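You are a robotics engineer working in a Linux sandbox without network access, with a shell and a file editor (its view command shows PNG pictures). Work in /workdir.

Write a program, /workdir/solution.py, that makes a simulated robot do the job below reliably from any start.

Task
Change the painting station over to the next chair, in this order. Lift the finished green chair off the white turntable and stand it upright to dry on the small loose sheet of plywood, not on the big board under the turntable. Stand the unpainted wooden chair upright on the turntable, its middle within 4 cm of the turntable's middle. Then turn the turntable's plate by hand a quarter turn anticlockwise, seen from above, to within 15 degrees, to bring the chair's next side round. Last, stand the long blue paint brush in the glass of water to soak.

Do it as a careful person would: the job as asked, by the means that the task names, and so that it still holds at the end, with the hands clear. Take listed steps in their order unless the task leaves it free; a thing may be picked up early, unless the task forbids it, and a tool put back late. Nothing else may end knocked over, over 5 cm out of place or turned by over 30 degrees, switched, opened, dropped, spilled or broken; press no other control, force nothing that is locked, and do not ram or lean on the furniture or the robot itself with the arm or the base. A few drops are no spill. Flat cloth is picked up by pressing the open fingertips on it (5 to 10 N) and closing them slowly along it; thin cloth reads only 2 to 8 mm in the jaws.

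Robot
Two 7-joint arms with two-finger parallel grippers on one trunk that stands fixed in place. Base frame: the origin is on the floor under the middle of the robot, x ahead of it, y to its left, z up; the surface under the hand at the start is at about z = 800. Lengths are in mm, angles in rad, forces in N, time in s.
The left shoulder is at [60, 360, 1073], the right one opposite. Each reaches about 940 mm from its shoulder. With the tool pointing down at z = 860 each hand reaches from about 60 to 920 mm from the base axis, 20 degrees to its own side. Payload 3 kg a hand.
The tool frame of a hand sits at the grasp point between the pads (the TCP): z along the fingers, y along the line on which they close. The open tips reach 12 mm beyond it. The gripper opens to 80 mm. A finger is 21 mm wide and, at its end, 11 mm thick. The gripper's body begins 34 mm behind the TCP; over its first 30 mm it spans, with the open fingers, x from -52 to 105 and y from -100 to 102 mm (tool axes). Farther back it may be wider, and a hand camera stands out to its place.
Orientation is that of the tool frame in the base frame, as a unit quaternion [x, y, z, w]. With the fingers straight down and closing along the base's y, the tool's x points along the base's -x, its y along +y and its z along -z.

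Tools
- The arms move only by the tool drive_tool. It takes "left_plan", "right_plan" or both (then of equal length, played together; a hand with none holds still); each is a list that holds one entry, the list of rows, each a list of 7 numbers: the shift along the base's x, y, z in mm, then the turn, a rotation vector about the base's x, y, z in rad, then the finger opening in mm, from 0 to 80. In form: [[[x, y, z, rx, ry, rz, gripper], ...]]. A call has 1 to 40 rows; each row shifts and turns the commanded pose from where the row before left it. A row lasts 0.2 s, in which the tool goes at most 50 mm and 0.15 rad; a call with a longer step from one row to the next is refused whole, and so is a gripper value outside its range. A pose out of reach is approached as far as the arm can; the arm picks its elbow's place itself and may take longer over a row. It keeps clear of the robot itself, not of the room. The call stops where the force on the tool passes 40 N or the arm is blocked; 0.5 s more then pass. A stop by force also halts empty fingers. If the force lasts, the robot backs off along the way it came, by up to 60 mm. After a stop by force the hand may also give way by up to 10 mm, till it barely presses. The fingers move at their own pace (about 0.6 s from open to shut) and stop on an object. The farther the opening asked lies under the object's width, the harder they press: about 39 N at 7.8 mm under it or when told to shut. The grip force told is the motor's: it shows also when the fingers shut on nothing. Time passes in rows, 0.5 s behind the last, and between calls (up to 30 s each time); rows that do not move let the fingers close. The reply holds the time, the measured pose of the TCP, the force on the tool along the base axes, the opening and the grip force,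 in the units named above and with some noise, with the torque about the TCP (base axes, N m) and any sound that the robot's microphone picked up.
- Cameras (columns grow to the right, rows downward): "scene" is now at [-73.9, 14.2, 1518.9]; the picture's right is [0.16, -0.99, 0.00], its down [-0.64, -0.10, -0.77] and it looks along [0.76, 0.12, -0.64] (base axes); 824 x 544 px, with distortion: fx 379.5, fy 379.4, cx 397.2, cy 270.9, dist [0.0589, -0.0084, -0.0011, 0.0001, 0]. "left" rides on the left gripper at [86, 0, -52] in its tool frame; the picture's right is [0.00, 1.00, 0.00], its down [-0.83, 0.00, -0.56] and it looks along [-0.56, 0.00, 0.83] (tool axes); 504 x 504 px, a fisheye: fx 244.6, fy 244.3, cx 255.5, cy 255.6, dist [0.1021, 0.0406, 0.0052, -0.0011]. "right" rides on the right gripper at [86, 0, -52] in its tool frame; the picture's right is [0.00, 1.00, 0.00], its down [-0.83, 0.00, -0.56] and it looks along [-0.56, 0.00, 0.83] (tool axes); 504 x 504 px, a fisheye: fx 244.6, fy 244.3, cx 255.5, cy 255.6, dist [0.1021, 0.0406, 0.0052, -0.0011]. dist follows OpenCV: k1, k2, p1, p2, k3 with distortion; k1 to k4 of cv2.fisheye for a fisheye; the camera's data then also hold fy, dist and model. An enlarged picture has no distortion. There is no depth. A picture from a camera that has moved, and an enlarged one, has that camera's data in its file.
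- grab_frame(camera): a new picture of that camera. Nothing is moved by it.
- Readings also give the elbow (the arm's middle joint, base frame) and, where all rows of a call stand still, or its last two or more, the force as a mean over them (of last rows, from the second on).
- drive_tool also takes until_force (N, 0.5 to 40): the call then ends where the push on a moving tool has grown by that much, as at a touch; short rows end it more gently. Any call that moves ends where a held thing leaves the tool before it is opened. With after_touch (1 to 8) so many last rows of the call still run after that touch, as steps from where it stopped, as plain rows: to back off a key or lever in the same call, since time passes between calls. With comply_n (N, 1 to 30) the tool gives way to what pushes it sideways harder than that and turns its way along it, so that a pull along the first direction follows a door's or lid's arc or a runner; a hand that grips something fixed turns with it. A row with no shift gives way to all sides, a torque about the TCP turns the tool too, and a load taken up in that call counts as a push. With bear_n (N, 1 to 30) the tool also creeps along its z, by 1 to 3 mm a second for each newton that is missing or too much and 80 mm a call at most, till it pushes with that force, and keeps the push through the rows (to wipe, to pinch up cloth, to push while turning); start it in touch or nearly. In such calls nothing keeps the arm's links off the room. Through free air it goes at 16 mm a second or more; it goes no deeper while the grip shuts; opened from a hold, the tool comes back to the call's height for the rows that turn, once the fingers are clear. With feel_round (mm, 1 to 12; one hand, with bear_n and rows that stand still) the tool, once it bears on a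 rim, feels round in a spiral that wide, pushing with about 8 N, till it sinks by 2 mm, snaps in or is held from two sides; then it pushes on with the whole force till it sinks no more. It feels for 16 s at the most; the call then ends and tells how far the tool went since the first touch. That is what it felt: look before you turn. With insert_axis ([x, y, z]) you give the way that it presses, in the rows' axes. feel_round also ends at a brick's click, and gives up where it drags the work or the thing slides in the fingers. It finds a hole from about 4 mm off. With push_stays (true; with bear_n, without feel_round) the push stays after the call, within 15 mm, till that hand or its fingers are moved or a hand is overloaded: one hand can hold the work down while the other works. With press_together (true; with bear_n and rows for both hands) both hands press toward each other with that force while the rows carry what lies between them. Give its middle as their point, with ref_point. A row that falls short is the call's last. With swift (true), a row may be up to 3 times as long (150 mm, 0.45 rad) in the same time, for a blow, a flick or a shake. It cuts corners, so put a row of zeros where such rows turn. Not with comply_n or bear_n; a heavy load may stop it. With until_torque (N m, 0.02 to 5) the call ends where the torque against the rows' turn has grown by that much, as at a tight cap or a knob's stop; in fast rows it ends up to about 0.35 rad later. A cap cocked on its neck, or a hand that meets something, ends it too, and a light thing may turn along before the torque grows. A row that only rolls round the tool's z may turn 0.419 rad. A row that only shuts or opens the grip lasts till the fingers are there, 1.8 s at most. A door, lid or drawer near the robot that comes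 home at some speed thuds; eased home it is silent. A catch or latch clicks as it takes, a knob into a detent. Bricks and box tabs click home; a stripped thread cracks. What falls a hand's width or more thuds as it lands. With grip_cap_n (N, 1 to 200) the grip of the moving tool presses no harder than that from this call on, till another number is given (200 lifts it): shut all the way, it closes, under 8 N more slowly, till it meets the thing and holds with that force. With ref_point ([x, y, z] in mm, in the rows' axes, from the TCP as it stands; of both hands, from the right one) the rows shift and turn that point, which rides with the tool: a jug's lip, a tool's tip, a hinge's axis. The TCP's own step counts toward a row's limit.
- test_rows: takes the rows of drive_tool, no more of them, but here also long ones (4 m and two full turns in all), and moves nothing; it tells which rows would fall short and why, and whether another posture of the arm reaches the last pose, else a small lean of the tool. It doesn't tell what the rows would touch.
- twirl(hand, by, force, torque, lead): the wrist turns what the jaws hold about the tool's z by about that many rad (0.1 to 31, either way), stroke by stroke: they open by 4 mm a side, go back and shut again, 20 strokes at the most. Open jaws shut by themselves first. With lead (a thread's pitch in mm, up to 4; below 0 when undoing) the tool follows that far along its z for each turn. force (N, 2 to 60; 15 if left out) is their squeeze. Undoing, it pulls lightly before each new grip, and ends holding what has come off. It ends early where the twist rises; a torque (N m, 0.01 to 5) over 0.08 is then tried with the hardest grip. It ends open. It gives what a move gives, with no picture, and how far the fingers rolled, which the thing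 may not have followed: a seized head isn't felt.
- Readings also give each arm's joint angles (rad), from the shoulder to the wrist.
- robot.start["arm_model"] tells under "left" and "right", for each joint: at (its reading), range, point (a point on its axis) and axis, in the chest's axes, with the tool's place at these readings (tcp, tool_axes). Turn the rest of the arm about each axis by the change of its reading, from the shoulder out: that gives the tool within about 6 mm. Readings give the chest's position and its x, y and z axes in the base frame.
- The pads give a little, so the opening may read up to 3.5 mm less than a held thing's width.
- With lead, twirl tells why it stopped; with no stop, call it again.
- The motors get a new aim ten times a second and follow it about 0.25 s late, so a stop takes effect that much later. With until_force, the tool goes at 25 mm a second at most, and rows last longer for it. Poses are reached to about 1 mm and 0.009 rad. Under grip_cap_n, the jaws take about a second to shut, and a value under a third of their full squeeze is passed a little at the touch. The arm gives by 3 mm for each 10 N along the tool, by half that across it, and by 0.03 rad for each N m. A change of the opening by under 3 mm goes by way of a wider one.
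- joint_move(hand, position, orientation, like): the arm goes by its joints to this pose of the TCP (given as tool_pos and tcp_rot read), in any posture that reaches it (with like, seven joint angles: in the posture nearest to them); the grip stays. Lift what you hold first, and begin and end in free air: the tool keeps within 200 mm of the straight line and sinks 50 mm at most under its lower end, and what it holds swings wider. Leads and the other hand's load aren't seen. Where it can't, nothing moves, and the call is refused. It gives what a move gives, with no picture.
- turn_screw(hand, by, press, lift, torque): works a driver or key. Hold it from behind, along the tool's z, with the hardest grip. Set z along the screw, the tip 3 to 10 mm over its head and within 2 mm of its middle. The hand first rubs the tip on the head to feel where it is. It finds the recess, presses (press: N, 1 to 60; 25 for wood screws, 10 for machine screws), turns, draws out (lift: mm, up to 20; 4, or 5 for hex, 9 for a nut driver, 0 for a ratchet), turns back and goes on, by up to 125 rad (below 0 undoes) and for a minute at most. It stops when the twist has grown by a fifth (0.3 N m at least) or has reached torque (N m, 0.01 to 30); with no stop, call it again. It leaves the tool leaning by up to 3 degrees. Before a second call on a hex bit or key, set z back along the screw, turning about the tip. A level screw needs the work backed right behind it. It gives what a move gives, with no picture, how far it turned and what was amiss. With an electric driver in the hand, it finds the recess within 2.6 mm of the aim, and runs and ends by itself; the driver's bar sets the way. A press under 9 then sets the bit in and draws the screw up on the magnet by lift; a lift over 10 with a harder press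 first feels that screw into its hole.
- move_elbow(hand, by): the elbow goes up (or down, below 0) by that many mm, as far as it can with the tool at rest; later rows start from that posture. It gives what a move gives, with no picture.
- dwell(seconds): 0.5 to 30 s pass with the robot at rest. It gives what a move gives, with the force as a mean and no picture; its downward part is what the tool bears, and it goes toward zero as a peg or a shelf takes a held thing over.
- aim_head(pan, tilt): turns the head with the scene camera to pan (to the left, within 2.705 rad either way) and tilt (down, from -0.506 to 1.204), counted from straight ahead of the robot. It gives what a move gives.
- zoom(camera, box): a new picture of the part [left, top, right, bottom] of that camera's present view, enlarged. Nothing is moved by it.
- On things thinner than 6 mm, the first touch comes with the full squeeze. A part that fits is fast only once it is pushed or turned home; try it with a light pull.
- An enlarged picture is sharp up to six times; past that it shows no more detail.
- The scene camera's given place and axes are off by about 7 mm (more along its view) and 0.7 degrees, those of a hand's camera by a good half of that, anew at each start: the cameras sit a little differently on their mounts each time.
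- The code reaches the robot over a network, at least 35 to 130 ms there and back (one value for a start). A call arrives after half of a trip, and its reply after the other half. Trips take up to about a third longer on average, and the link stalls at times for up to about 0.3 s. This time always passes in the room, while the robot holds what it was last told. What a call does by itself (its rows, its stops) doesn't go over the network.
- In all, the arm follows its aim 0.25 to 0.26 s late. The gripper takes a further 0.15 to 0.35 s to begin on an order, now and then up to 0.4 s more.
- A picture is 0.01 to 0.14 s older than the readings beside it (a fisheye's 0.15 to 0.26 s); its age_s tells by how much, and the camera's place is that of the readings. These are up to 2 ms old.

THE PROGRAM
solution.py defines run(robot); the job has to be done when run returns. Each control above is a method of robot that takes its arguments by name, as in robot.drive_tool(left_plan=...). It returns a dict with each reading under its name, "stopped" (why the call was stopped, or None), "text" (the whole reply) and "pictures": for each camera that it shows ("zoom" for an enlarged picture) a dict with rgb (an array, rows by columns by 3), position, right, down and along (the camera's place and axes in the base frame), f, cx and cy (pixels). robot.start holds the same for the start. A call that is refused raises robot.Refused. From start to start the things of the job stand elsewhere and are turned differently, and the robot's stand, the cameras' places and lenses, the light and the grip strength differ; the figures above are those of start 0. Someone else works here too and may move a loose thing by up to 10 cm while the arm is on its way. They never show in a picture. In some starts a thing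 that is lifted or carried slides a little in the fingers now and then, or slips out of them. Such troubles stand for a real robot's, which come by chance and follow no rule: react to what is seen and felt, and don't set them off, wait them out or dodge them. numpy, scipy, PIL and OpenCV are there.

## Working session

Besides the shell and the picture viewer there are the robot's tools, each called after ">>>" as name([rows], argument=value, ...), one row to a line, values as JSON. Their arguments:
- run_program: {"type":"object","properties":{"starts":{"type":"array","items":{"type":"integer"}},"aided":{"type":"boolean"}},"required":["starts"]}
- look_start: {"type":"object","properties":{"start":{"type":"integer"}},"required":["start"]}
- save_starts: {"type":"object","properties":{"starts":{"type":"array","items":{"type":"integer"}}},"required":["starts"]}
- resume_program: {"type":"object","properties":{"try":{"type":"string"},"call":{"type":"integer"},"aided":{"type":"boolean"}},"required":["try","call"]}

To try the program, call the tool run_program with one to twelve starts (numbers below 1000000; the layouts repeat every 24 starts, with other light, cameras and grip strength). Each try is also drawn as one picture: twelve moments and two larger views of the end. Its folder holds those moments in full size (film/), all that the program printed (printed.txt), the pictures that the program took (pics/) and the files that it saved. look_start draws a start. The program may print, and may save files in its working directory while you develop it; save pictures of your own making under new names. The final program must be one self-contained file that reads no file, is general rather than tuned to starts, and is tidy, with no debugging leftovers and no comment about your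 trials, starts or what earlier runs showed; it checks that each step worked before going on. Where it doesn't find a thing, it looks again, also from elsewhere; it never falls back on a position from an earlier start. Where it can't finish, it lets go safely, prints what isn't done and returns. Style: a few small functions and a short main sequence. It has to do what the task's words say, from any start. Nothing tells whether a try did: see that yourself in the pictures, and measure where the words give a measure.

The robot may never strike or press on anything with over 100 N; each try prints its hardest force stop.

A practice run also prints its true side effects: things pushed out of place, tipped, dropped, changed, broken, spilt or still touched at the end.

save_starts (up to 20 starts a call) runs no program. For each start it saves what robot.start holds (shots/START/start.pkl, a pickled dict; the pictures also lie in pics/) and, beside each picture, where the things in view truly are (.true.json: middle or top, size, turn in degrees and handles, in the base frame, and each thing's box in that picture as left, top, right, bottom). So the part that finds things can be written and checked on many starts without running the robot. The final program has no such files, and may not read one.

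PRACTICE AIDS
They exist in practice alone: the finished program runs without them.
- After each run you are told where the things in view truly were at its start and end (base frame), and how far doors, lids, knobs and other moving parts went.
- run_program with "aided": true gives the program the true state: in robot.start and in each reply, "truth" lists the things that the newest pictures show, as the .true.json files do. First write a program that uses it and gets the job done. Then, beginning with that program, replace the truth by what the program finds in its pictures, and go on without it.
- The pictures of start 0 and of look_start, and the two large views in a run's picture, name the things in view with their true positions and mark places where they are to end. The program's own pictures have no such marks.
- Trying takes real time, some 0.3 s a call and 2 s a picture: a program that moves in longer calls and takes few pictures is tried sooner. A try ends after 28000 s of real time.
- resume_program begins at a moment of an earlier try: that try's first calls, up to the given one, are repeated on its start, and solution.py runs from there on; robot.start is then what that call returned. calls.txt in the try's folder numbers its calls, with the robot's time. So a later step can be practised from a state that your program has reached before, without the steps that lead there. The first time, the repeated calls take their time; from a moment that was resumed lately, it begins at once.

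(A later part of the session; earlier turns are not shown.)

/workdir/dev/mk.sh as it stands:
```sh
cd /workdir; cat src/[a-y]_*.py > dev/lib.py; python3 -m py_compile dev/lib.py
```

```bash
cd /workdir; cat src/g_eyes.py src/m_main.py src/e_find.py
```

```text
# ---------------------------------------------------------------- looking for things

class Eyes:
    """Keeps the room's things up to date with the working hand's camera."""

    SURVEY = ((700, 220), (330, 300), (330, 680), (520, 150), (200, 200), (560, 560), (180, 520), (400, 880))

    def __init__(self, room):
        self.room, self.arm, self.mount = room, room.arm, np.eye(4)
        self.places, self.casts, self.taken = [], [], None
        picture = room.robot.start['pictures']['right']
        self.lens = np.linalg.inv(self.arm.tool) @ frame(picture['position'], picture['down'], picture['along'])

    def look(self):
        """A picture, once the arm is at rest."""
        self.arm.call('dwell', seconds=0.5)
        hand = make_hand(float(self.arm.read('width')))
        hand.pose = self.arm.tool
        picture = self.room.robot.grab_frame(camera='right')['pictures']['right']
        self.casts.append(colour_cast(picture['rgb']))
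        usual = np.median(self.casts[:7])
        return View(picture, np.clip(self.casts[-1], usual - 0.02, usual + 0.02), self.mount).past(hand)

    def get_bearings(self):
        """Corrects the camera's mount and finds the wall; while in doubt, it turns right and looks again."""
        arm, mounts, walls = self.arm, [], []
        for count in range(4):
            if count:
                arm.go(pose((0, 20, 20)) @ arm.tool @ spin(Z, 35))
            picture = self.look().picture
            mounts.append(calibrate(picture, arm.tool))
            self.mount, fitted = best_of(mounts)
            walls.append(find_wall(View(picture, self.casts[-1], self.mount), arm.shoulder, arm.tool[:3, 3]))
            wall, score = best_of(walls)
            if fitted > 0.7 and score > 0.48:
                break
        if fitted < 0.5 or score < 0.25:
            raise Failed('the finger pads or the wall beside the table were not made out')
        self.room.wall.pose = arm.wall = wall

    def look_at(self, point, fresh=False):
        """Moves the camera to see the point; fresh asks for a side that it has not been on lately."""
        room, arm = self.room, self.arm
        room.rise()
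        if arm.opening < 80:
            arm.grip(80)
        turns, leans, rolls = grid(np.arange(0, 360, 30), (12, 28, 44), np.arange(0, 360, 90)).T
        aims = pose(point) @ spin(Z, turns) @ spin(Y, 180 - leans) @ spin(Z, rolls)
        under = HIGH + 10 - moved(aims @ spin(X, -14) @ np.linalg.inv(self.lens), HAND)[..., 2].min(1)
        distances = np.maximum(330, under / np.cos(np.radians(leans)))
        cameras = aims @ pose(-distances[:, None] * Z) @ spin(X, -14)
        q, costs = arm.postures(cameras @ np.linalg.inv(self.lens))
        costs += 0.25 * np.linalg.norm(q - arm.joints, axis=1) + np.abs(leans - 28) / 50 + distances / 400
        costs[cameras[:, 0, 3] < arm.shoulder[0] + 80] = np.inf
        for place in self.places[-6:] if fresh else []:
            costs += 3 * np.exp(-(np.linalg.norm(cameras[:, :3, 3] - place, axis=1) / 170) ** 2)
        for i in np.argsort(costs)[:min(40, np.isfinite(costs).sum())]:
            if room.clearances(q[i][None], 80).min() > 40:
                with suppress(Failed):
                    room.travel(q[i])
                    break
        view = self.look()
        self.places.append(view.camera[:3, 3])
        return view

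    def unblocked(self, view, thing):
        """The view without the chairs, which may be in front of any other thing."""
        chairs = (self.room.green, self.room.wooden)
        return view if thing in chairs else view.past(*[chair for chair in chairs if chair.pose is not None])

    def spots(self, thing, radius):
        """Points of the table and what lies flat on it, within a radius of the thing's last place."""
        room, shoulder = self.room, self.arm.shoulder
        across = np.arange(-min(radius, REACH), min(radius, REACH), thing.steps[0])
        spots = grid(across, across, [TABLE_Z]) + (thing.pose[:3, 3] if radius < REACH else shoulder) * (1, 1, 0)
        spots = spots[(room.wall.distance(spots) > 0) & (np.linalg.norm((spots - shoulder)[:, :2], axis=1) < REACH)]
        for support, top in ((room.sheet, SHEET_Z), (room.board, BOARD_Z), (room.turntable, PLATE_Z)):
            if support.pose is not None and thing.grasps:
                spots[support.distance(spots * (1, 1, 0) + (top - 5) * Z) < 0, 2] = top
        return spots

    def search(self, view, thing, radius, guesses=()):
        """Best pose of the thing in plain view, and its score; with guesses of its pose it may have fallen too."""
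        def weighed(at, score):
            if at is None:
                return at, score
            far = max(0.0, np.linalg.norm(at[:3, 3] - view.camera[:3, 3]) - 500)
            return at, score - 0.4 * (1 - view.share(thing, at)) - far / 1500 - 0.05 * (not is_level(at))

        view, spots = self.unblocked(view, thing), self.spots(thing, radius)
        spots = spots[view.shows(spots + 40 * Z)]
        best = weighed(*spot(view, thing, resting(view, thing, spots, np.eye(4))))
        if guesses and thing.outlined:
            best = best_of([best] + [weighed(*settle(view, thing, guess)) for guess in guesses])
            expected = best[1] > thing.sure and is_level(best[0]) and thing.shift(best[0], guesses[0]) < 25
            if not expected and best[1] < thing.sure + 0.17:
                best = best_of([best, weighed(*spot_fallen(view, thing, spots))])
        elif guesses and best[1] < thing.sure:
            at, score = spot(view, thing, self.room.glass.pose @ SOAKING)
            best = best_of([best, (at, score + 0.28)])  # the bristles don't show under water
        return best

    def survey(self):
        """Looks over the table till every thing has been seen for sure."""
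        room = self.room
        scores = {thing: thing.sure for thing in room.things}
        for count, place in enumerate(2 * self.SURVEY):
            view = self.look_at(room.point(*place), fresh=count >= len(self.SURVEY))
            for thing in room.things:
                at, score = self.search(view, thing, np.inf)
                if score > scores[thing]:
                    thing.pose, scores[thing] = at, score
            missing = [thing.name for thing in room.things if thing.pose is None]
            doubtful = any(scores[thing] < thing.sure + 0.1 for thing in room.things)
            if count >= (5 if doubtful else 2) and not missing:
                origin = frame(room.turntable.pose[:3, 3], room.wall.pose[:3, 1], Z)
                room.board.pose = room.others.pose = room.brink.pose = origin
                return
        raise Failed('not found: ' + ', '.join(missing))

    def track(self, view, thing):
        """Finds the thing in the picture at its last place, or else near it; tells whether it did."""
        view = self.unblocked(view, thing)
        at, score = settle(view, thing, thing.pose)
        benefit = 0.13 + 0.3 * (1 - view.share(thing, at)) if thing.shift(at, thing.pose) < 15 else 0.0
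        if score + benefit < thing.sure + 0.2:
            nearby = spot(view, thing, resting(view, thing, self.spots(thing, 130), np.eye(4)))
            (at, score), benefit = best_of([(at, score + benefit), nearby]), 0.0
        if score + benefit > thing.sure:
            thing.pose = at
        return thing.pose is at

    def notice(self, view, *but):
        """Keeps track of the other loose things that are in plain view."""
        for thing in self.room.things[1:]:
            if thing not in but and view.share(thing, thing.pose) > 0.85:
                self.track(view, thing)

    def locate(self, thing):
        """Finds the thing anew, round its last place and then all over; a doubtful sighting needs a second one."""
        near = np.minimum(moved(thing.pose, thing.corners).mean(0), (np.inf, np.inf, PLATE_Z + 50))
        guesses = [thing.pose]
        for count, point in enumerate([near] * 3 + [self.room.point(*place) for place in self.SURVEY]):
            for again in (False, True):
                view = self.look_at(point, fresh=count > 0 or again)
                at, score = self.search(view, thing, (150, 280)[count] if count < 2 else np.inf, guesses)
                agreed = at is not None and any(thing.shift(guess, at) < 25 for guess in guesses)
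                if score <= thing.sure - 0.1 * (agreed and thing.outlined):
                    break
                thing.pose, point = at, moved(at, thing.corners).mean(0)
                if agreed or score > thing.sure + 0.17:
                    self.notice(view, thing)
                    return
                guesses.append(at)
        raise Failed(f'the {thing.name} was not found')

    def note_hold(self, chair):
        """Remembers how a chair that has just been taken sits in the jaws, and how its edges look there."""
        view = self.look()
        self.taken = chair.hold.tool, view.maps['grain'], view.clear > view.past(chair).clear

    def hold_of(self, view, chair):
        """The tool's pose on the held chair; if it no longer looks as it did when taken, it has slid or swung."""
        tool, (hold, edges, inside) = self.arm.tool, self.taken
        starts = [tool @ np.linalg.inv(hold)]

        def sighting(start):
            at, score = match(view, chair, start, (6, 1.5, 6, 0.02, 0.15, 0.02), hold)
            shown = min(1, len(silhouette(view, chair, at)[0]) / 60)
            return at, score - 0.25 * (1 - shown) - chair.shift(at, starts[0]) / 800

        if likeness(edges[inside], view.maps['grain'][inside]) < 0.8:
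            starts += [tool @ np.linalg.inv(chair.hold.tool), *slips(view, chair, tool, hold)]
        best = best_of(map(sighting, starts))
        for _ in range(2):
            best = best_of([best, sighting(best[0])])
        at, score = best
        return np.linalg.solve(at, tool) if score > 0.4 else chair.hold.tool


# ---------------------------------------------------------------- the job

def standing(chair, level):
    return chair.pose[2, 2] > 0.98 and abs(chair.pose[2, 3] - level) < 12


def move_green_chair(room, eyes):
    along, turns = grid((0, -30, 30), np.arange(0, 360, 15)).T
    poses = pose(np.outer(along, X) + (SHEET_Z - TABLE_Z) * Z) @ spin(Z, turns) @ pose(-6 * Y)

    def arrived():
        feet = moved(np.linalg.inv(room.sheet.pose) @ room.green.pose, grid((-34, 34), (-29, 42), [0]))
        return standing(room.green, SHEET_Z) and (np.abs(feet[:, :2]) < (104, 74)).all()

    bring(room, eyes, room.green, Goals(room.sheet, poses, pose(60 * Z) @ poses, np.abs(along) / 40), arrived)


def off_centre(room):
    return np.linalg.norm((room.wooden.pose - room.turntable.pose)[:2, 3])


def move_wooden_chair(room, eyes):
    nearer, turns = grid((0, 10, 20), np.arange(0, 360, 15)).T
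    towards = unit((room.arm.shoulder - room.turntable.pose[:3, 3]) * (1, 1, 0))
    poses = pose(np.outer(nearer, towards) + (PLATE_Z - TABLE_Z) * Z) @ spin(Z, turns)
    bring(room, eyes, room.wooden, Goals(room.turntable, poses, pose(55 * Z) @ poses, nearer / 15),
          lambda: standing(room.wooden, PLATE_Z) and off_centre(room) < 30)


def turn_plate(room, eyes):
    """Turns the plate a quarter turn; the chair on it shows how far it has gone."""
    wanted = heading(room.wooden.pose) + 90
    for _ in range(5):
        missing = (wanted - heading(room.wooden.pose) + 180) % 360 - 180
        if abs(missing) < 6:
            return
        try:
            drag_plate(room, np.clip(missing, -95, 95))
        except Failed as trouble:
            print(f'Trying again: {trouble}')
        eyes.locate(room.wooden)
        if not standing(room.wooden, PLATE_Z) or off_centre(room) > 36:
            raise Failed('the wooden chair has left the middle of the plate')
    raise Failed('the plate did not turn as far as it should')


def soak_brush(room, eyes):
    turns, slopes, sides = grid(np.arange(0, 360, 20), (72, 62), (-110, 110)).T
    tips = np.outer(32 / np.tan(np.radians(slopes)), X) + 8 * Z
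    poses = spin(Z, turns) @ pose(tips) @ spin(Y, slopes) @ pose(-112.5 * X)
    lookouts = pose(115 * Z) @ poses @ pose(np.outer(sides, Y) + 70 * Z)

    def arrived():
        tip = moved(np.linalg.inv(room.glass.pose) @ room.brush.pose, 112.5 * X[None])[0]
        return room.brush.pose[2, 0] < -0.6 and np.hypot(*tip[:2]) < GLASS_RADIUS + 10

    bring(room, eyes, room.brush, Goals(room.glass, poses, lookouts, (72 - slopes) / 30), arrived)


def run(robot):
    room = Room(robot)
    eyes = Eyes(room)
    steps = [(move_green_chair, 'stand the green chair on the plywood sheet'),
             (move_wooden_chair, 'stand the wooden chair on the turntable'),
             (turn_plate, 'turn the plate a quarter turn'),
             (soak_brush, 'stand the brush in the glass')]
    try:
        eyes.get_bearings()
        room.park_idle_arm()
        eyes.survey()
        while steps:
            steps[0][0](room, eyes)
            print(f'Done: {steps.pop(0)[1]}')
    except Failed as trouble:
        print(f'Gave up: {trouble}. Not done: ' + '; '.join(text for _, text in steps))
        with suppress(Failed):
            room.rise()


# ---------------------------------------------------------------- finding a thing in a picture

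def resting(view, thing, spots, rest):
    """Poses in which the thing could lie that way on the spots, as far as the picture allows."""
    heart, cue = thing.heart
    centres = spots + (max(0.0, -moved(rest, thing.corners)[:, 2].min()) + rest[2, :3] @ heart) * Z
    if cue and len(centres):
        centres = centres[(sample(view.maps[cue], view.project(centres)[:, None])[:, 0] > 0.15) | ~view.shows(centres)]
    turns = spin(Z, np.arange(0, 360, thing.steps[1])) @ rest @ pose(-heart)
    return (pose(centres)[:, None] @ turns).reshape(-1, 4, 4) if len(centres) else turns[:0]


def match(view, thing, start, spread, pivot=np.eye(4)):
    """The pose to which the outline is drawn from start, and its score."""
    at, share = fit(view, thing, start, spread, pivot)
    points, outside = silhouette(view, thing, at)
    if not len(thing.bars) or len(points) < 12:
        return at, (share + rate(view, thing, at[None])[0]) / 2 if share else 0.0
    uv = view.project(points, at)
    outward = view.project(outside, at) - uv
    outward = unit(outward) * np.maximum(1.5, 2 * np.linalg.norm(outward, axis=1, keepdims=True))
    within, without = sample(view.maps[thing.probes[0][1]], np.array([uv - outward, uv + 1.5 * outward])).mean(1)
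    return at, 0.8 * share + 0.2 * within - 0.1 * without


def best_of(sightings):
    return max(sightings, key=lambda sighting: sighting[1], default=(None, 0.0))


def settle(view, thing, start):
    """Refines a likely pose and returns it with its score; a level pose stays level."""
    turn = 0.0 if thing.steps[1] == 360 else 0.15
    if not thing.outlined:
        return polish(view, thing, start, np.array([3, 3, 0, 0, 0, turn / 5]))
    return match(view, thing, start, (15, 15, 0, 0, 0, turn) if is_level(start) else (10, 10, 10, turn, turn, turn))


def spot(view, thing, poses, count=8):
    """Best pose of the thing in the picture, starting from the likeliest of these, and its score."""
    best = best_of([settle(view, thing, start) for start in likeliest(view, thing, poses, count)])
    if thing.outlined and best[1] > 0.4:
        nudges = np.concatenate([spin(Z, [-12, 0, 12]), pose(7 * np.array([X, Y, -X, -Y]))])
        best = best_of([best] + [settle(view, thing, best[0] @ nudge) for nudge in nudges])
    return best


def spot_fallen(view, chair, spots):
    """Best pose and score of a chair that lies flat on one of the spots, or is tilted in any way near a likely one."""
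    def likely(rests, spots, count):
        return np.array([at for rest in rests for at in likeliest(view, chair, resting(view, chair, spots, rest), count)])

    lying = likely(chair.rests, spots, 8)
    if not len(lying):
        return None, 0.0
    seats = moved(np.array(likeliest(view, chair, lying, 12)), chair.heart[0][None])[:, 0]
    leaning = likely(LEANINGS, spots[cdist(spots[:, :2], seats[:, :2]).min(1) < 50][::3], 4)
    leaning = [polish(view, chair, at, np.repeat([6, 0.15], 3))[0] for at in likeliest(view, chair, leaning, 80)]
    return best_of(spot(view, chair, np.array(poses), 30) for poses in (lying, leaning))


def slips(view, chair, tool, hold):
    """Likely poses of a chair that has slid or swung between the pads since it had that hold."""
    slides, swings = grid((0, 10, 20, 32), np.arange(-50, 51, 10)).T
    sagged = tool @ pose(np.outer(slides, -tool[2, :3] * (1, 0, 1))) @ spin(Y, swings) @ np.linalg.inv(hold)
    shifts = pose(grid(range(-32, 33, 4), [0], range(-32, 33, 4)))[:, None] @ spin(Y, range(-51, 52, 3))
    likely = likeliest(view, chair, tool @ shifts.reshape(-1, 4, 4) @ np.linalg.inv(hold), 6)
    return [*sagged, *[polish(view, chair, at, np.repeat([3, 0.04], 3))[0] for at in likely]]
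```

```bash
cd /workdir; cat src/d_vision.py; cat dev/z_debug.py dev/lg.sh dev/z_resume.py; ls runs | tail -30
```

```text
# ---------------------------------------------------------------- seeing

def ramp(values, low, high):
    return np.clip((values - low) / (high - low), 0, 1)


def disc(size):
    return cv2.getStructuringElement(cv2.MORPH_ELLIPSE, (size, size))


def log_channels(rgb):
    return cv2.split(np.log(cv2.GaussianBlur(rgb.astype(np.float32), (0, 0), 0.7) + 12))


def colour_cast(rgb):
    """How much redder than blue the picture's white things look."""
    r, g, b = [channel[rgb[..., 2] <= 250] for channel in log_channels(rgb)]
    return float(np.percentile((r - b)[r + g + b >= np.percentile(r + g + b, 55)], 35))


def grain(colour):
    """The way in which edges run near each pixel: cosine and sine of twice their angle, faded where they are weak."""
    dx, dy = [cv2.Sobel(colour, cv2.CV_32F, *order, scale=0.125) for order in ((1, 0), (0, 1))]
    xx, yy, xy = [cv2.GaussianBlur((a * b).sum(2), (0, 0), 2) for a, b in ((dx, dx), (dy, dy), (dx, dy))]
    return cv2.merge([yy - xx, -2 * xy]) / (xx + yy + 0.012 ** 2)[..., None]


def likeness(a, b):
    return unit(a.ravel()) @ unit(b.ravel())


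def cue_maps(rgb, cast):
    """Maps from 0 to 1 of what each pixel looks like, and the colour channels in which edges are sought."""
    r, g, b = log_channels(rgb)
    light, warm = (r + g + b) / 3, r - b - cast
    blue_clipped, red_clipped = rgb[..., 2] > 250, rgb[..., 0] > 252
    warm = np.where(blue_clipped, np.minimum(warm, 0), np.where(red_clipped, 1.5, 1) * warm).astype(np.float32)
    white = np.abs(warm) < 0.08
    white &= light >= np.percentile(light[white], 30)
    light, green, teal, sky = [channel - np.median(channel[white]) for channel in
                               (light, g - (r + b) / 2, cv2.blur(g - r, (3, 3)), cv2.blur(b - g, (3, 3)))]
    greenness, colour = green - np.abs(warm) / 2, cv2.merge([light * 0.5, warm * 1.5, green])
    change = np.linalg.norm(cv2.morphologyEx(cv2.blur(colour, (3, 3)), cv2.MORPH_GRADIENT, disc(7)), axis=2)
    maps = {'edge': ramp(change, 0.04, 0.15),
            'warm': ramp(warm, 0.08, 0.2) * ramp(-greenness, -0.15, -0.05),
            'wood': ramp(warm, 0.05, 0.13) * ramp(-greenness, -0.15, -0.05),
            'blue': ramp(-warm, 0.15, 0.45) * ramp(-greenness, -0.1, 0),
            'green': ramp(greenness, 0.04, 0.18),
            'black': ramp(-light, 0.55, 1.0),
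            'pale': ramp(-np.abs(warm + 0.05), -0.25, -0.15) * ramp(light, -0.8, -0.5),
            'water': ramp(teal, 0.015, 0.04) * ramp(-teal, -0.2, -0.14) * ramp(-np.abs(sky - 0.02), -0.1, -0.06),
            'thin line': ramp(cv2.morphologyEx(light, cv2.MORPH_BLACKHAT, disc(9)), 0.03, 0.35) ** 0.7,
            'crease': ramp(cv2.morphologyEx(cv2.blur(light, (3, 3)), cv2.MORPH_BLACKHAT, disc(25)), 0, 0.8) ** 0.6
            * cv2.erode(ramp(-np.abs(warm), -0.25, -0.12), disc(11)),
            'grain': grain(colour)}
    return maps, colour


class View:
    """A hand camera's picture; `mount` corrects the camera's given pose, `clear` marks the pixels that tell."""

    def __init__(self, picture, cast, mount=np.eye(4)):
        self.maps, self.colour = cue_maps(picture['rgb'], cast)
        self.picture, self.camera = picture, frame(picture['position'], picture['down'], picture['along']) @ mount
        self.centre, self.focal = np.float32([[picture['cx'], picture['cy']], [picture['f'], picture['fy']]])
        size = self.colour.shape[:2]
        off = np.abs(np.indices(size).T / size - 0.5).T
        self.clear = np.float32((off.max(0) < 0.488) & (np.hypot(*off) < 0.56))

    def bend(self, angle):
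        """The fisheye's radius in the picture, in focal lengths, for rays at these angles."""
        return angle * np.polyval(np.float32([*self.picture['dist'][::-1], 1]), angle * angle)

    def project(self, points, poses=np.eye(4)):
        """Pixel places of the points, at a pose or at each of a row of poses."""
        rows = np.moveaxis(np.float32(np.linalg.inv(self.camera) @ poses)[..., :3, :], -2, 0)
        x, y, z = rows @ np.float32([*points.T, np.ones(len(points))])
        radius = np.sqrt(x * x + y * y) + 1e-6
        scale = self.bend(np.arctan2(radius, z)) / radius
        return np.stack([c + f * scale * along for c, f, along in zip(self.centre, self.focal, (x, y))], -1)

    def past(self, *things):
        """The same view without the pixels that the things cover."""
        rows, columns = self.clear.shape
        flat = (grid(np.arange(1, rows, 3), np.arange(1, columns, 3))[:, ::-1] - self.centre) / self.focal
        angles = np.linspace(0, 1.6, 50)
        angle = np.interp(np.linalg.norm(flat, axis=1, keepdims=True), self.bend(angles), angles)
        rays, hidden = np.c_[unit(flat) * np.sin(angle), np.cos(angle)], np.zeros(len(flat), bool)
        for thing in things:
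            camera = np.linalg.solve(thing.pose, self.camera)
            hidden |= thing.covers(camera[:3, 3], moved(camera, rays))
        hidden = cv2.resize(np.uint8(hidden).reshape(len(range(1, rows, 3)), -1), (columns, rows))
        view = copy.copy(self)
        view.clear = self.clear * (1 - cv2.dilate(hidden, disc(5)))
        return view

    def shows(self, points):
        return sample(self.clear, self.project(points)[:, None])[:, 0] > 0.5

    def share(self, thing, at):
        """How much of the thing is in view at that pose."""
        return self.shows(moved(at, thing.edges[:, 0])).mean()


def sample(image, uv):
    """The image's values at rows of pixel places."""
    return np.concatenate([cv2.remap(image, rows.astype(np.float32), None, cv2.INTER_LINEAR)
                           for rows in np.array_split(uv, len(uv) // 30000 + 1)])


def rate(view, thing, poses, every=1):
    """How well the thing's probes match the picture at each pose; about 1 at best."""
    if len(poses) > 5000:
        return np.concatenate([rate(view, thing, half, every) for half in np.array_split(poses, 2)])
    total = 0.0
    for points, cue, weight in thing.probes:
        uv = view.project(points[::every], poses)
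        clear = sample(view.clear, uv)
        total = total + weight * (sample(view.maps[cue], uv) * clear).mean(1) / (0.25 + 0.75 * clear.mean(1))
    if len(thing.bars):
        a, b = np.moveaxis(view.project(thing.bars.reshape(-1, 3), poses).reshape(len(poses), -1, 2, 2), 2, 0)
        dx, dy = np.moveaxis(b - a, -1, 0)
        way = np.stack([dx * dx - dy * dy, 2 * dx * dy], -1) / (dx * dx + dy * dy + 30)[..., None]
        seen = [sample(view.maps['grain'], a + share * (b - a)) for share in ((0.5,) if every > 1 else (0.25, 0.75))]
        total = total + 1.5 * (np.mean(seen, axis=0) * way).sum(2).mean(1)
    return total


def polish(view, thing, start, spread):
    """Best-rated pose near start, and its rating; spread gives the freedom along and about the thing's axes."""
    def changed(by):
        return start @ pose(thing.heart[0] + by[..., :3], by[..., 3:]) @ pose(-thing.heart[0])

    mean = np.zeros(6)
    for draws in np.random.default_rng(0).normal(size=(7, 160, 6)):
        steps = mean + draws * spread
        best = steps[np.argsort(rate(view, thing, changed(steps)))[-20:]]
        mean, spread = best.mean(0), best.std(0) * 1.15
    return changed(mean), rate(view, thing, changed(mean)[None])[0]


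def likeliest(view, thing, poses, count):
    """The best-rated poses, no two of them alike."""
    if not len(poses):
        return []
    if len(poses) > 20000:
        poses = poses[np.argsort(rate(view, thing, poses, 4))[-20000:]]
    poses, picked = poses[np.argsort(-rate(view, thing, poses))[:3000]], []
    while len(poses) and len(picked) < count:
        picked.append(poses[0].copy())
        poses = poses[thing.shift(poses, poses[0]) > 25]
    return picked


def silhouette(view, thing, at):
    """Visible points of the thing's outline, and for each a point just outside it, in the thing's frame."""
    eye = np.linalg.solve(at, view.camera[:, 3])[:3]
    points, along = thing.edges[:, 0], thing.edges[:, 1]
    across = np.cross(along, unit(points - eye))
    side, end_on = 0.7 * unit(across), np.linalg.norm(across, axis=1) < 0.5
    one, other = thing.covers(eye, points + side), thing.covers(eye, points - side)
    keep = (one != other) & ~end_on & view.shows(moved(at, points))
    return points[keep], (points + np.where(one[:, None], -side, side))[keep]


def fit(view, thing, start, spread, pivot=np.eye(4), reaches=(8, 6, 4, 3, 2, 2)):
    """Draws the thing's outline onto the picture's edges; returns the pose and the share of the outline found.

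    spread: the freedom along and about the axes of the pivot, a frame on the thing; reaches: pixels searched.
    """
    def changed(by):
        return start @ pivot @ pose(by[..., :3], by[..., 3:]) @ np.linalg.inv(pivot)

    step, nudges = np.zeros(6), np.diag([0.5] * 3 + [0.005] * 3)
    for reach in reaches:
        at = changed(step)
        points, outside = silhouette(view, thing, at)
        if len(points) < 12:
            return start, 0.0
        uv = view.project(points, at)
        outward = view.project(outside, at) - uv
        normal = unit(outward)
        offsets = np.arange(-reach - 1, reach + 1.1, 0.5)
        profile = sample(view.colour, uv[:, None] + offsets[:, None] * normal[:, None])
        strength, offsets = np.linalg.norm(profile[:, 4:] - profile[:, :-4], axis=2), offsets[2:-2]
        vote = (strength * np.exp(-0.3 * (offsets / reach) ** 2) + 1e-4) ** 8
        miss = vote @ offsets / vote.sum(1)
        clear = ramp(strength.max(1), 0.02, 0.08)
        weight = clear / (1 + (3 * miss / reach) ** 2) / reach ** 2
        J = ((view.project(points, changed(step + nudges)) - uv) * normal).sum(2).T / nudges.diagonal()
        prior = np.diag(1 / (np.array(spread) + 1e-6) ** 2)
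        step = step + np.linalg.solve(J.T * weight @ J + prior, J.T * weight @ miss - prior @ step)
    found = clear * (np.abs(miss) < np.maximum(1, 1.2 * np.linalg.norm(outward, axis=1)))
    return changed(step), float(np.average(found, weights=1 / (cdist(uv, uv) < 8).sum(1)))


def calibrate(picture, tool):
    """Correction of the hand camera's given pose, from where its picture shows the open finger pads."""
    view, pads = View(picture, colour_cast(picture['rgb'])), make_pads()
    near = likeliest(view, pads, tool @ pose(grid(*[np.arange(-9, 9.1, 1.5)] * 3)), 1)[0]
    seen, share = fit(view, pads, near, (5, 5, 5, 0.004, 0.004, 0.004), reaches=(10, 10, 8, 6, 4, 3, 2, 2))
    return np.linalg.inv(view.camera) @ tool @ np.linalg.inv(seen) @ view.camera, share


def find_wall(view, shoulder, hand):
    """Pose of the wall, from the dark crease where it meets the table, to the right of the hand."""
    wall, origin = make_wall(), shoulder * (1, 1, 0) + TABLE_Z * Z
    turns, offsets = grid(np.arange(-70, 70.1, 1), np.arange(100, 520, 6)).T
    poses = pose(origin) @ spin(Z, turns) @ pose(-offsets[:, None] * Y)
    poses = poses[np.einsum('na,na->n', hand - poses[:, :3, 3], poses[:, :3, 1]) > 70]
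    return polish(view, wall, likeliest(view, wall, poses, 1)[0], np.array([0, 5, 0, 0, 0, 0.01]))



# ---- development logging
import pickle, time
np.set_printoptions(suppress=True, precision=1, linewidth=220)
_LOG = open('log.txt', 'w'); _T0 = time.time(); _TRUTH = {}; _N = [0, 0]; _VIEWS = []
_NAMES = {'green chair': 'finished model chair', 'wooden chair': 'small wooden chair', 'plywood sheet': 'plywood sheet', 'glass': 'rinsing glass', 'brush': 'blue art brush', 'turntable': 'turntable'}
def _log(*a): print(f'[{time.time() - _T0:4.0f}]', *a, file=_LOG, flush=True)
def _desc(thing, at):
    if at is None: return 'none'
    c = moved(at, np.array([[0, 0, {'g': 85, 'w': 85}.get(thing.name[0], 0) if 'chair' in thing.name else 0]]))[0]
    s = f'{c} yaw {heading(at):.1f} tilt {np.degrees(np.arccos(np.clip(at[2, 2], -1, 1))):.1f}'
    t = _TRUTH.get(_NAMES.get(thing.name))
    if t: s += f"  TRUE {t.get('centre', t.get('top'))} yaw {t.get('yaw')} tilt {t.get('tilt')}"
    return s
def _wrap(cls, name, after):
    old = getattr(cls, name) if cls else globals()[name]
    def new(*a, **k):
        try:
            r = old(*a, **k)
        except Exception as e:
            _log(name, 'RAISED', repr(e)); raise
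        after(r, *a, **k); return r
    setattr(cls, name, new) if cls else globals().__setitem__(name, new)
def _call(r, arm, name, **k):
    _N[0] += 1
    if name != 'dwell':
        s = arm.state
        _log(f'  #{_N[0]}', name[:5], arm.side[0], 't', s['t'], arm.read('tool_pos'), 'F', arm.read('ft_force'), 'w', arm.read('width'), {a: b for a, b in k.items() if a in ('until_force', 'bear_n')} or '', (s['stopped'] or '')[:110], [x for x in s if 'reach' in x] or '')
_wrap(Arm, 'call', _call)
_grab = View.__init__
class _Spy:
    def __init__(self, robot): self._r = robot
    def __getattr__(self, n): return getattr(self._r, n)
    def grab_frame(self, **k):
        r = self._r.grab_frame(**k); _N[0] += 1; _TRUTH.clear(); _TRUTH.update({t['name']: t for t in r.get('truth', [])}); return r
def _look(v, eyes):
    p = {k: x for k, x in v.picture.items() if k != 'rgb'}
    _VIEWS.append(dict(picture=p, png=cv2.imencode('.png', v.picture['rgb'])[1], tool=eyes.arm.tool, width=float(eyes.arm.read('width')), mount=eyes.mount, truth=dict(_TRUTH), q=eyes.arm.joints,
                       poses={t.name: t.pose for t in eyes.room.things + [eyes.room.wall]}))
    pickle.dump(_VIEWS[-1], open(f'view{len(_VIEWS) - 1:02d}.pkl', 'wb')); _log(f'#{_N[0]} VIEW', len(_VIEWS) - 1, 'q', eyes.arm.joints.round(2).tolist())
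_wrap(Eyes, 'look', _look)
_print = print
def print(*a, **k):
    _print(*a, **k)
    if 'file' not in k: _print(f'[{time.time() - _T0:4.0f}] SAY', *a, file=_LOG, flush=True)
_wrap(Eyes, 'search', lambda r, e, v, t, rad, *k: (r[1] > t.sure - 0.05 or rad < 1000 or k) and _log('search', t.name, rad, f'{r[1]:.2f}', _desc(t, r[0])))
_wrap(Eyes, 'track', lambda r, e, v, t: _log('track', t.name, r, f'{settle(e.unblocked(v, t), t, t.pose)[1]:.2f}', _desc(t, t.pose)))
_wrap(None, 'likeness', lambda r, a, b: _log(f'likeness {r:.2f} px {len(a)}'))
_wrap(Eyes, 'hold_of', lambda r, e, v, t: (lambda h: _log('hold', t.name, f'shift {t.shift(np.linalg.inv(r), np.linalg.inv(h)):.1f}', _desc(t, e.arm.tool @ np.linalg.inv(r)), 'assumed', _desc(t, e.arm.tool @ np.linalg.inv(h)).split('TRUE')[0]))(e.taken[0]))
_wrap(None, 'plan_move', lambda r, room, t, g: _log('PLAN', t.name, None) if r is None else _log('PLAN', t.name, 'to', r.goals.base.name, r.index is not None and (r[0], t.grasps[r[0]].width, t.grasps[r[0]].tool[:3, 3], 'z', (t.pose @ t.grasps[r[0]].tool)[:3, 2].round(2).tolist())))
for _n in ('pick', 'put', 'drag_plate', 'push_clear'): _wrap(None, _n, lambda r, *a, _n=_n: _log(_n, 'ok'))
_wrap(Eyes, 'get_bearings', lambda r, e: _log('wall', e.room.wall.pose[:3, 3], heading(e.room.wall.pose).round(1), 'mount', e.mount[:3, 3]))
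_run = run
def run(robot):
    try:
        _run(_Spy(robot))
    finally:
        _log('END')
# usage: lg.sh run [from-line to-line]  : all lines
sed -n "${2:-1},${3:-9999}p" /workdir/runs/$1/log.txt | sed -E 's/ +/ /g; s/\[ /[/g; s/stopped in row/row/; s/\(right hand\)//; s/the force on the tool changed by as much.*/FORCE/; s/np.int64//; s/array//' | cut -c1-${W:-200}

def _resume(robot, run, k):
    robot = _Spy(robot); room = Room(robot); eyes = Eyes(room)
    d = pickle.load(open(f'/workdir/runs/{run}/view{k:02d}.pkl', 'rb'))
    for t in room.things + [room.wall]: t.pose = d['poses'][t.name]
    room.arm.wall = room.wall.pose; eyes.mount = d['mount']
    room.arm.opening = round(float(room.arm.read('width')))
    room.board.pose = room.others.pose = room.brink.pose = frame(room.turntable.pose[:3, 3], room.wall.pose[:3, 1], Z)
    return room, eyes
031_start216
031_start222
031_start224
031_start225
031_start226
031_start227
032_start103
033_start103
034_start101
034_start103
034_start104
034_start107
034_start108
034_start112
034_start113
034_start114
034_start115
034_start116
034_start117
034_start118
035_start200
035_start201
035_start203
035_start204
035_start205
035_start206
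035_start207
035_start208
035_start209
035_start210
```

```bash
cd /workdir; cp -r src src_v7; sh dev/mk.sh; cp dev/lib.py solution.py; awk 'length>120{print FILENAME": "FNR": "length}' src/*.py; grep -n "PLAN brush" runs/035_start208/log.txt | head -20; n=$(grep -n "PLAN brush" runs/035_start208/log.txt | head -1 | cut -d: -f1); W=190 sh dev/lg.sh 035_start208 $n $((n+90))
```

```text
src/e_find.py: 52: 122
132:[ 374] PLAN brush to glass (np.int64(0), 6, array([-37.,   0.,   9.]), 'z', [0.0, 0.0, -1.0])
171:[ 482] PLAN brush to glass (np.int64(3), 6, array([-30. ,   0. ,  11.3]), 'z', [-0.24, -0.1, -0.97])
190:[ 527] PLAN brush to glass (np.int64(3), 6, array([-30. ,   0. ,  11.3]), 'z', [-0.24, -0.1, -0.97])
209:[ 684] PLAN brush to board (np.int64(1), 6, array([-37.,   0.,   9.]), 'z', [0.0, 0.0, -1.0])
228:[ 842] PLAN brush to board (np.int64(1), 6, array([-37.,   0.,   9.]), 'z', [0.0, 0.0, -1.0])
250:[ 995] PLAN brush to board (np.int64(1), 6, array([-37.,   0.,   9.]), 'z', [0.0, 0.0, -1.0])
272:[1113] PLAN brush to board (np.int64(11), 6, array([-52.,   0.,   9.]), 'z', [0.0, 0.0, -1.0])
291:[1236] PLAN brush to board (np.int64(1), 6, array([-37.,   0.,   9.]), 'z', [0.0, 0.0, -1.0])
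320:[1331] PLAN brush to glass (np.int64(21), 6, array([-76.,   0.,   9.]), 'z', [0.0, 0.0, -1.0])
[374] PLAN brush to glass ((0), 6, ([-37., 0., 9.]), 'z', [0.0, 0.0, -1.0])
[378] #100 joint r t 227.8 [563.5 -425.5 1190.8] F [-0.1 -0.4 -0.7] w 80.1 
[379] #101 joint r t 229.5 [338. -417.1 1142.5] F [0. 1.7 0.5] w 80.1 
[380] #102 joint r t 230.6 [368.8 -447.2 1082.3] F [-0.2 -0.1 -0.7] w 80.1 
[384] #104 VIEW 21 q [-0.15, -0.75, -0.11, 2.71, -0.08, 1.18, -2.64]
[386] track plywood sheet True 0.88 [436.4 18.5 800. ] yaw -42.1 tilt 0.0
[388] track glass True 1.20 [495. -344.5 800. ] yaw 0.0 tilt 0.0
[396] track green chair False 0.47 [434.8 19.6 894. ] yaw -148.7 tilt 0.0
[398] track brush True 0.95 [342.7 -423.7 803.6] yaw 139.5 tilt 0.0
[401] #105 drive r t 238.0 [368.8 -446.9 882.1] F [-0.6 0.3 -0.2] w 33.9 
[404] #107 VIEW 22 q [-0.12, -0.28, -0.19, 2.97, -0.12, 0.45, -2.63]
[407] track brush True 0.96 [340.1 -422.6 803.6] yaw 139.3 tilt 0.0
[409] #108 drive r t 243.8 [370.9 -447.1 818.9] F [0.2 -0.4 0.4] w 33.9 {'until_force': 3} 
[412] #109 drive r t 247.8 [368.2 -447.1 811.9] F [0. -0.2 -0.1] w 33.9 {'until_force': 2.2} row 17 : FORCE
[412] #110 drive r t 248.6 [368.3 -447.3 812.9] F [-0.3 0.3 -0.1] w 33.9 
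[414] #111 drive r t 250.8 [368.3 -447.3 812.9] F [0.4 -1.3 0.7] w 5.4 
[414] pick ok
[421] #112 drive r t 255.0 [366.9 -447.2 957.3] F [0.4 -0.3 0. ] w 4.9 
[426] #113 drive r t 260.8 [455.1 -233.4 1090.1] F [0. 0. -0.7] w 4.9 
[430] #115 VIEW 23 q [-0.09, 0.45, 0.66, 1.66, -0.38, 2.39, -0.07]
[431] track glass True 1.14 [494.8 -345.7 800. ] yaw 0.0 tilt 0.0
[433] #116 drive r t 264.8 [474.4 -362.8 1089.9] F [-0.8 -0.1 -0.3] w 4.8 
[438] #117 drive r t 270.8 [474.7 -362.7 984.6] F [-0.3 0.6 -0.2] w 4.8 {'until_force': 3} 
[445] #118 drive r t 279.4 [473.9 -363.1 939.3] F [-0.5 0. -0.2] w 4.8 {'until_force': 2.2} row 40 : FORCE
[448] #120 VIEW 24 q [-0.26, 0.57, 0.55, 1.88, -0.61, 2.04, -0.14]
[450] #121 drive r t 283.1 [473.9 -363.1 939.3] F [0. -0.8 0.8] w 33.9 
[452] #122 drive r t 285.1 [525.5 -321.7 960.1] F [-0.5 0. -0.1] w 33.9 
[453] #123 drive r t 286.9 [525. -320.7 1105.9] F [1. -0.1 0. ] w 33.9 
[453] put ok
[454] #124 drive r t 289.6 [525.1 -320.5 1105.7] F [-0.3 0.6 0. ] w 79.7 
[457] #125 joint r t 291.7 [599.8 -243.5 1156.7] F [0.7 0.8 -0.6] w 79.7 
[457] #126 joint r t 292.7 [630.2 -273.9 1096.4] F [-0.1 0.7 0.2] w 79.7 
[461] #128 VIEW 25 q [0.28, 0.72, -0.04, 0.96, -0.25, 2.26, -0.37]
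[463] search brush 150 0.85 [404.2 -472.5 803.6] yaw -158.1 tilt 0.0
[467] #129 joint r t 297.2 [518.4 -274. 1160. ] F [-0.7 -0.1 -0.7] w 79.7 
[469] #130 joint r t 299.3 [366.9 -304.4 1112.2] F [-0.4 0. -0.5] w 79.7 
[473] #132 VIEW 26 q [0.38, -0.58, 0.09, 2.53, -0.44, 1.54, 0.1]
[475] search brush 150 0.83 [405. -471.9 803.6] yaw -157.2 tilt 0.0
[478] track glass True 0.99 [494.4 -345.7 800. ] yaw 0.0 tilt 0.0
[482] PLAN brush to glass ((3), 6, ([-30. , 0. , 11.3]), 'z', [-0.24, -0.1, -0.97])
[485] #133 joint r t 304.9 [449.1 -453.5 1084.3] F [0.4 0.7 0.5] w 79.7 
[489] #135 VIEW 27 q [-0.0, -0.33, -0.16, 2.35, -0.19, 1.35, -0.48]
[490] track glass True 1.09 [493.9 -346. 800. ] yaw 0.0 tilt 0.0
[492] track brush True 0.92 [404.1 -473. 803.6] yaw -157.7 tilt 0.0
[495] #136 drive r t 310.3 [448.5 -453.3 883.1] F [0.1 -0.4 0.8] w 33.6 
[499] #138 VIEW 28 q [-0.01, 0.02, -0.18, 2.57, -0.2, 0.78, -0.43]
[500] track brush True 1.00 [401.7 -473.5 803.6] yaw -158.2 tilt 0.0
[504] #139 drive r t 314.6 [439.5 -458.6 855.8] F [0.2 -1. 0.3] w 33.6 {'until_force': 3} row 9 : FORCE
[506] #140 drive r t 316.4 [439.6 -458.6 855.8] F [0. -1.4 1.4] w 33.6 
[508] #141 drive r t 318.4 [456.4 -451.9 923.8] F [-0.3 -0.5 0.5] w 33.6 
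[510] #142 drive r t 320.2 [458.2 -453. 1085.3] F [0. 0.2 0.1] w 33.6 
[510] pick RAISED Failed('the hand did not get round the brush')
[510] SAY Trying again: the hand did not get round the brush
[512] #143 drive r t 322.6 [458.1 -452.9 1085.2] F [-1.2 -0.9 -0.4] w 80.0 
[514] #144 joint r t 324.6 [363.3 -306.5 1112. ] F [-0.9 0.2 -0.5] w 80.0 
[518] #146 VIEW 29 q [0.37, -0.59, 0.1, 2.54, -0.44, 1.55, 0.1]
[520] search brush 150 0.83 [405.2 -472.1 803.6] yaw -157.0 tilt 0.0
[521] track glass True 1.02 [494.6 -345.5 800. ] yaw 0.0 tilt 0.0
[527] PLAN brush to glass ((3), 6, ([-30. , 0. , 11.3]), 'z', [-0.24, -0.1, -0.97])
[531] #147 joint r t 330.2 [449.9 -453.3 1084. ] F [0.1 0.8 0.3] w 80.0 
[535] #149 VIEW 30 q [-0.02, -0.33, -0.13, 2.35, -0.18, 1.35, -0.48]
[538] track glass True 1.07 [494.1 -345.9 800. ] yaw 0.0 tilt 0.0
[540] track brush True 0.93 [404.1 -472.7 803.6] yaw -158.0 tilt 0.0
[544] #150 drive r t 335.5 [447.7 -455.8 883.5] F [0.4 -0.1 -0.2] w 34.4 
[548] #152 VIEW 31 q [-0.04, 0.02, -0.16, 2.57, -0.2, 0.78, -0.43]
[549] track brush True 1.00 [401. -473.8 803.6] yaw -158.3 tilt 0.0
[552] #153 drive r t 339.8 [440.2 -458.4 856.9] F [-0.4 0.2 1.4] w 34.4 {'until_force': 3} row 9 : FORCE
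[554] #154 drive r t 341.6 [440.3 -458.4 856.9] F [0.2 -0.3 0.4] w 34.4 
[556] #155 drive r t 343.6 [456.3 -452.7 924.7] F [-0.1 0.2 -0.1] w 34.4 
[558] #156 drive r t 345.4 [456.2 -452. 1084.4] F [0.3 -0.4 -1. ] w 34.4 
[558] pick RAISED Failed('the hand did not get round the brush')
[558] SAY Trying again: the hand did not get round the brush
[560] #157 drive r t 347.6 [456.1 -451.9 1084. ] F [0.1 -0.1 0.4] w 79.8 
[562] #158 joint r t 349.5 [363.1 -305.3 1112.7] F [0. 0.9 0.2] w 79.8 
[565] #160 VIEW 32 q [0.37, -0.6, 0.1, 2.54, -0.43, 1.54, 0.09]
[566] search brush 150 0.84 [405.3 -472.4 803.6] yaw -156.9 tilt 0.0
[566] track glass True 1.00 [494.4 -345.8 800. ] yaw 0.0 tilt 0.0
[684] PLAN brush to board ((1), 6, ([-37., 0., 9.]), 'z', [0.0, 0.0, -1.0])
[705] #161 joint r t 382.4 [439.5 -458.2 1081.9] F [1. 0.2 0. ] w 79.8 
[709] #163 VIEW 33 q [0.02, -0.5, -0.25, 2.53, -0.14, 1.11, -0.54]
[711] track glass True 1.06 [494.2 -346. 800. ] yaw 0.0 tilt 0.0
[712] track brush True 0.94 [403.7 -473.2 803.6] yaw -157.9 tilt 0.0
[715] #164 drive r t 387.4 [437.3 -459.9 883.2] F [-0.3 0.2 0.9] w 33.9 
[718] #166 VIEW 34 q [0.05, -0.09, -0.32, 2.76, -0.06, 0.47, -0.61]
[720] track brush True 0.82 [407.1 -471.8 803.6] yaw -158.1 tilt 0.0
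[724] #167 drive r t 393.2 [442.4 -457.4 827.4] F [-0.3 -0.1 0.1] w 33.9 {'until_force': 3} row 16 : FORCE
[726] #168 drive r t 395.0 [442.5 -457.5 827.2] F [0.2 0.1 0.1] w 33.9 
[728] #169 drive r t 397.0 [440.6 -457.5 898. ] F [-0.3 0.6 -0.1] w 33.9 
[729] #170 drive r t 399.0 [440.9 -456.4 1080.6] F [-0.2 0.3 0.3] w 33.9 
[729] pick RAISED Failed('the hand did not get round the brush')
[729] SAY Trying again: the hand did not get round the brush
```

```bash
cd /workdir; cat dev/show.py dev/t62.py dev/util.py; ls runs/035_start208 | head -20; ls runs/035_start208/film
```

```text
from util import *
# show.py run k,k,k [thing]  : views with the believed pose (next view's record) drawn, mask darkened
run=sys.argv[1]; ims=[]
for k in map(int,sys.argv[2].split(',')):
    v=load(run,k); th=[]
    for n in sys.argv[3].split(',') if len(sys.argv)>3 else []:
        if n in v.TP: th.append((THINGS[n],v.TP[n]))
    im=draw(v,th,1); cv2.putText(im,str(k),(5,20),0,.7,(255,255,0),2); ims.append(im)
sheet(ims,3,504)
from util import *
run=sys.argv[1]; ims=[]
for k in map(int,sys.argv[2].split(',')):
    v=load(run,k); im=v.picture['rgb'].copy(); uv=v.project(np.array([eval(sys.argv[3])],float))[0].astype(int); cv2.circle(im,tuple(uv),45,(255,0,0),1); cv2.putText(im,str(k),(5,20),0,.7,(255,255,0),2); ims.append(im)
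sheet(ims,4,400)
import sys,pickle,json,time,glob,os; sys.path.insert(0,'/workdir/dev')
from lib import *
np.set_printoptions(suppress=True,precision=2,linewidth=200)
def start(i):
    class Rb: pass
    Rb.start=pickle.load(open(f'/workdir/shots/{i}/start.pkl','rb')); T={}
    for c in ['scene','left','right']:
        for t in json.load(open(f'/workdir/shots/{i}/pics/000_{c}.true.json'))['things']: T[t['name']]=t
    if 'turntable' not in T and 'turntable plate' in T: T['turntable']={'top':list(np.array(T['turntable plate']['centre'])+8*Z),'yaw':0}
    return Rb,T
def true_wall(T):
    p=T['turntable plate']; c=np.array(p['centre']); f=unit(c-p['handles'][0]); return frame(c*(1,1,0)+800*Z-187*np.cross(Z,f),np.cross(Z,f),Z)
def draw(view,things,scale=2,crop=None):
    im=cv2.resize(view.picture['rgb'],None,fx=scale,fy=scale,interpolation=cv2.INTER_CUBIC); al=[]
    for th,at in things:
        p,_=silhouette(view,th,at)
        if len(p)==0: continue
        uv=(view.project(moved(at,p))+.5)*scale-.5; al.append(uv)
        for u in uv: cv2.circle(im,tuple(u.round().astype(int)),1,(255,0,0),-1)
    if crop and al:
        al=np.vstack(al); a=np.maximum(al.min(0)-crop,0).astype(int); b=(al.max(0)+crop).astype(int); im=im[a[1]:b[1],a[0]:b[0]]
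    return im
def sheet(ims,cols,h,out='/workdir/dev/m0.png'):
    ims=[cv2.resize(i if i.ndim==3 else np.dstack([(np.clip(i,0,1)*255).astype(np.uint8)]*3),(max(1,int(i.shape[1]*h/i.shape[0])),h),interpolation=cv2.INTER_AREA) for i in ims]
    rows=[np.hstack(ims[i:i+cols]) for i in range(0,len(ims),cols)]; w=max(r.shape[1] for r in rows)
    cv2.imwrite(out,np.vstack([np.pad(r,((0,0),(0,w-r.shape[1]),(0,0))) for r in rows])[...,::-1])

NAMES={'green':'finished model chair','wooden':'small wooden chair','sheet':'plywood sheet','glass':'rinsing glass','brush':'blue art brush','turntable':'turntable'}
def truth_poses(T):
    out={}
    for k,n in NAMES.items():
        if n not in T: continue
        t=T[n]; c=np.array(t.get('centre',t.get('top')),float); yaw=t.get('yaw',t.get('yaw_deg',t.get('turn',0)))
        z={'green':c[2]-85,'wooden':c[2]-85,'sheet':800,'glass':800,'brush':c[2],'turntable':800}[k]
        out[k]=pose((c[0],c[1],z))@spin(Z,yaw)
    return out
def views(run):
    out,mount,wall=pickle.load(open(run+'/views.pkl','rb')); vs=[]; u=np.median([colour_cast(p['rgb']) for p,_ in out])
    for p,tool in out:
        h=make_hand(80); h.pose=tool; vs.append(View(p,np.clip(colour_cast(p['rgb']),u-.02,u+.02),mount).past(h))
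    return vs,mount,wall
def true_room(i):
    Rb,T=start(i); TP=truth_poses(T); room=Room(Rb); room.wall.pose=true_wall(T)@pose(4*Y)
    for k,v in TP.items(): getattr(room,k).pose=v
    room.turntable.pose=pose(room.turntable.pose[:3,3]); room.glass.pose=pose(room.glass.pose[:3,3])
    room.idle.state=dict(Rb.start); room.idle.state['left_joint angles']=[-0.57,-0.9,-0.33,2.46,-0.25,1.56,-0.78]
    room.arm.wall=room.wall.pose; room.board.pose=room.others.pose=room.brink.pose=frame(room.turntable.pose[:3,3],room.wall.pose[:3,1],Z)
    return room
import functools
@functools.cache
def usual(run): return np.median([colour_cast(cv2.imdecode(pickle.load(open(f,'rb'))['png'],1)) for f in sorted(glob.glob(f'/workdir/runs/{run}/view*.pkl'))[:7]])
def load(run,k):
    d=pickle.load(open(f'/workdir/runs/{run}/view{k:02d}.pkl','rb')); p=dict(d['picture']); p['rgb']=cv2.imdecode(d['png'],1)
    h=make_hand(d['width']); h.pose=d['tool']; u=usual(run); v=View(p,np.clip(colour_cast(p['rgb']),u-.02,u+.02),d['mount']).past(h); v.d=d; v.TP=truth_poses(d['truth']); return v
THINGS=dict(green=make_chair('green chair','green'),wooden=make_chair('wooden chair','wood'),brush=make_brush(),sheet=make_sheet(),glass=make_glass(),turntable=make_turntable())
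BACK=pose(-70*Z)
calls.txt
film
film.png
log.txt
pics
printed.txt
solution.py
view00.pkl
view01.pkl
view02.pkl
view03.pkl
view04.pkl
view05.pkl
view06.pkl
view07.pkl
view08.pkl
view09.pkl
view10.pkl
view11.pkl
view12.pkl
00_0s.png
01_36s.png
02_65s.png
03_99s.png
04_127s.png
05_163s.png
06_211s.png
07_279s.png
08_350s.png
09_496s.png
10_643s.png
11_754s.png
```

```bash
cd /workdir/dev; OMP_NUM_THREADS=1 python3 show.py 035_start208 22,23,24,25,28,34
```

```text
(no output)
```

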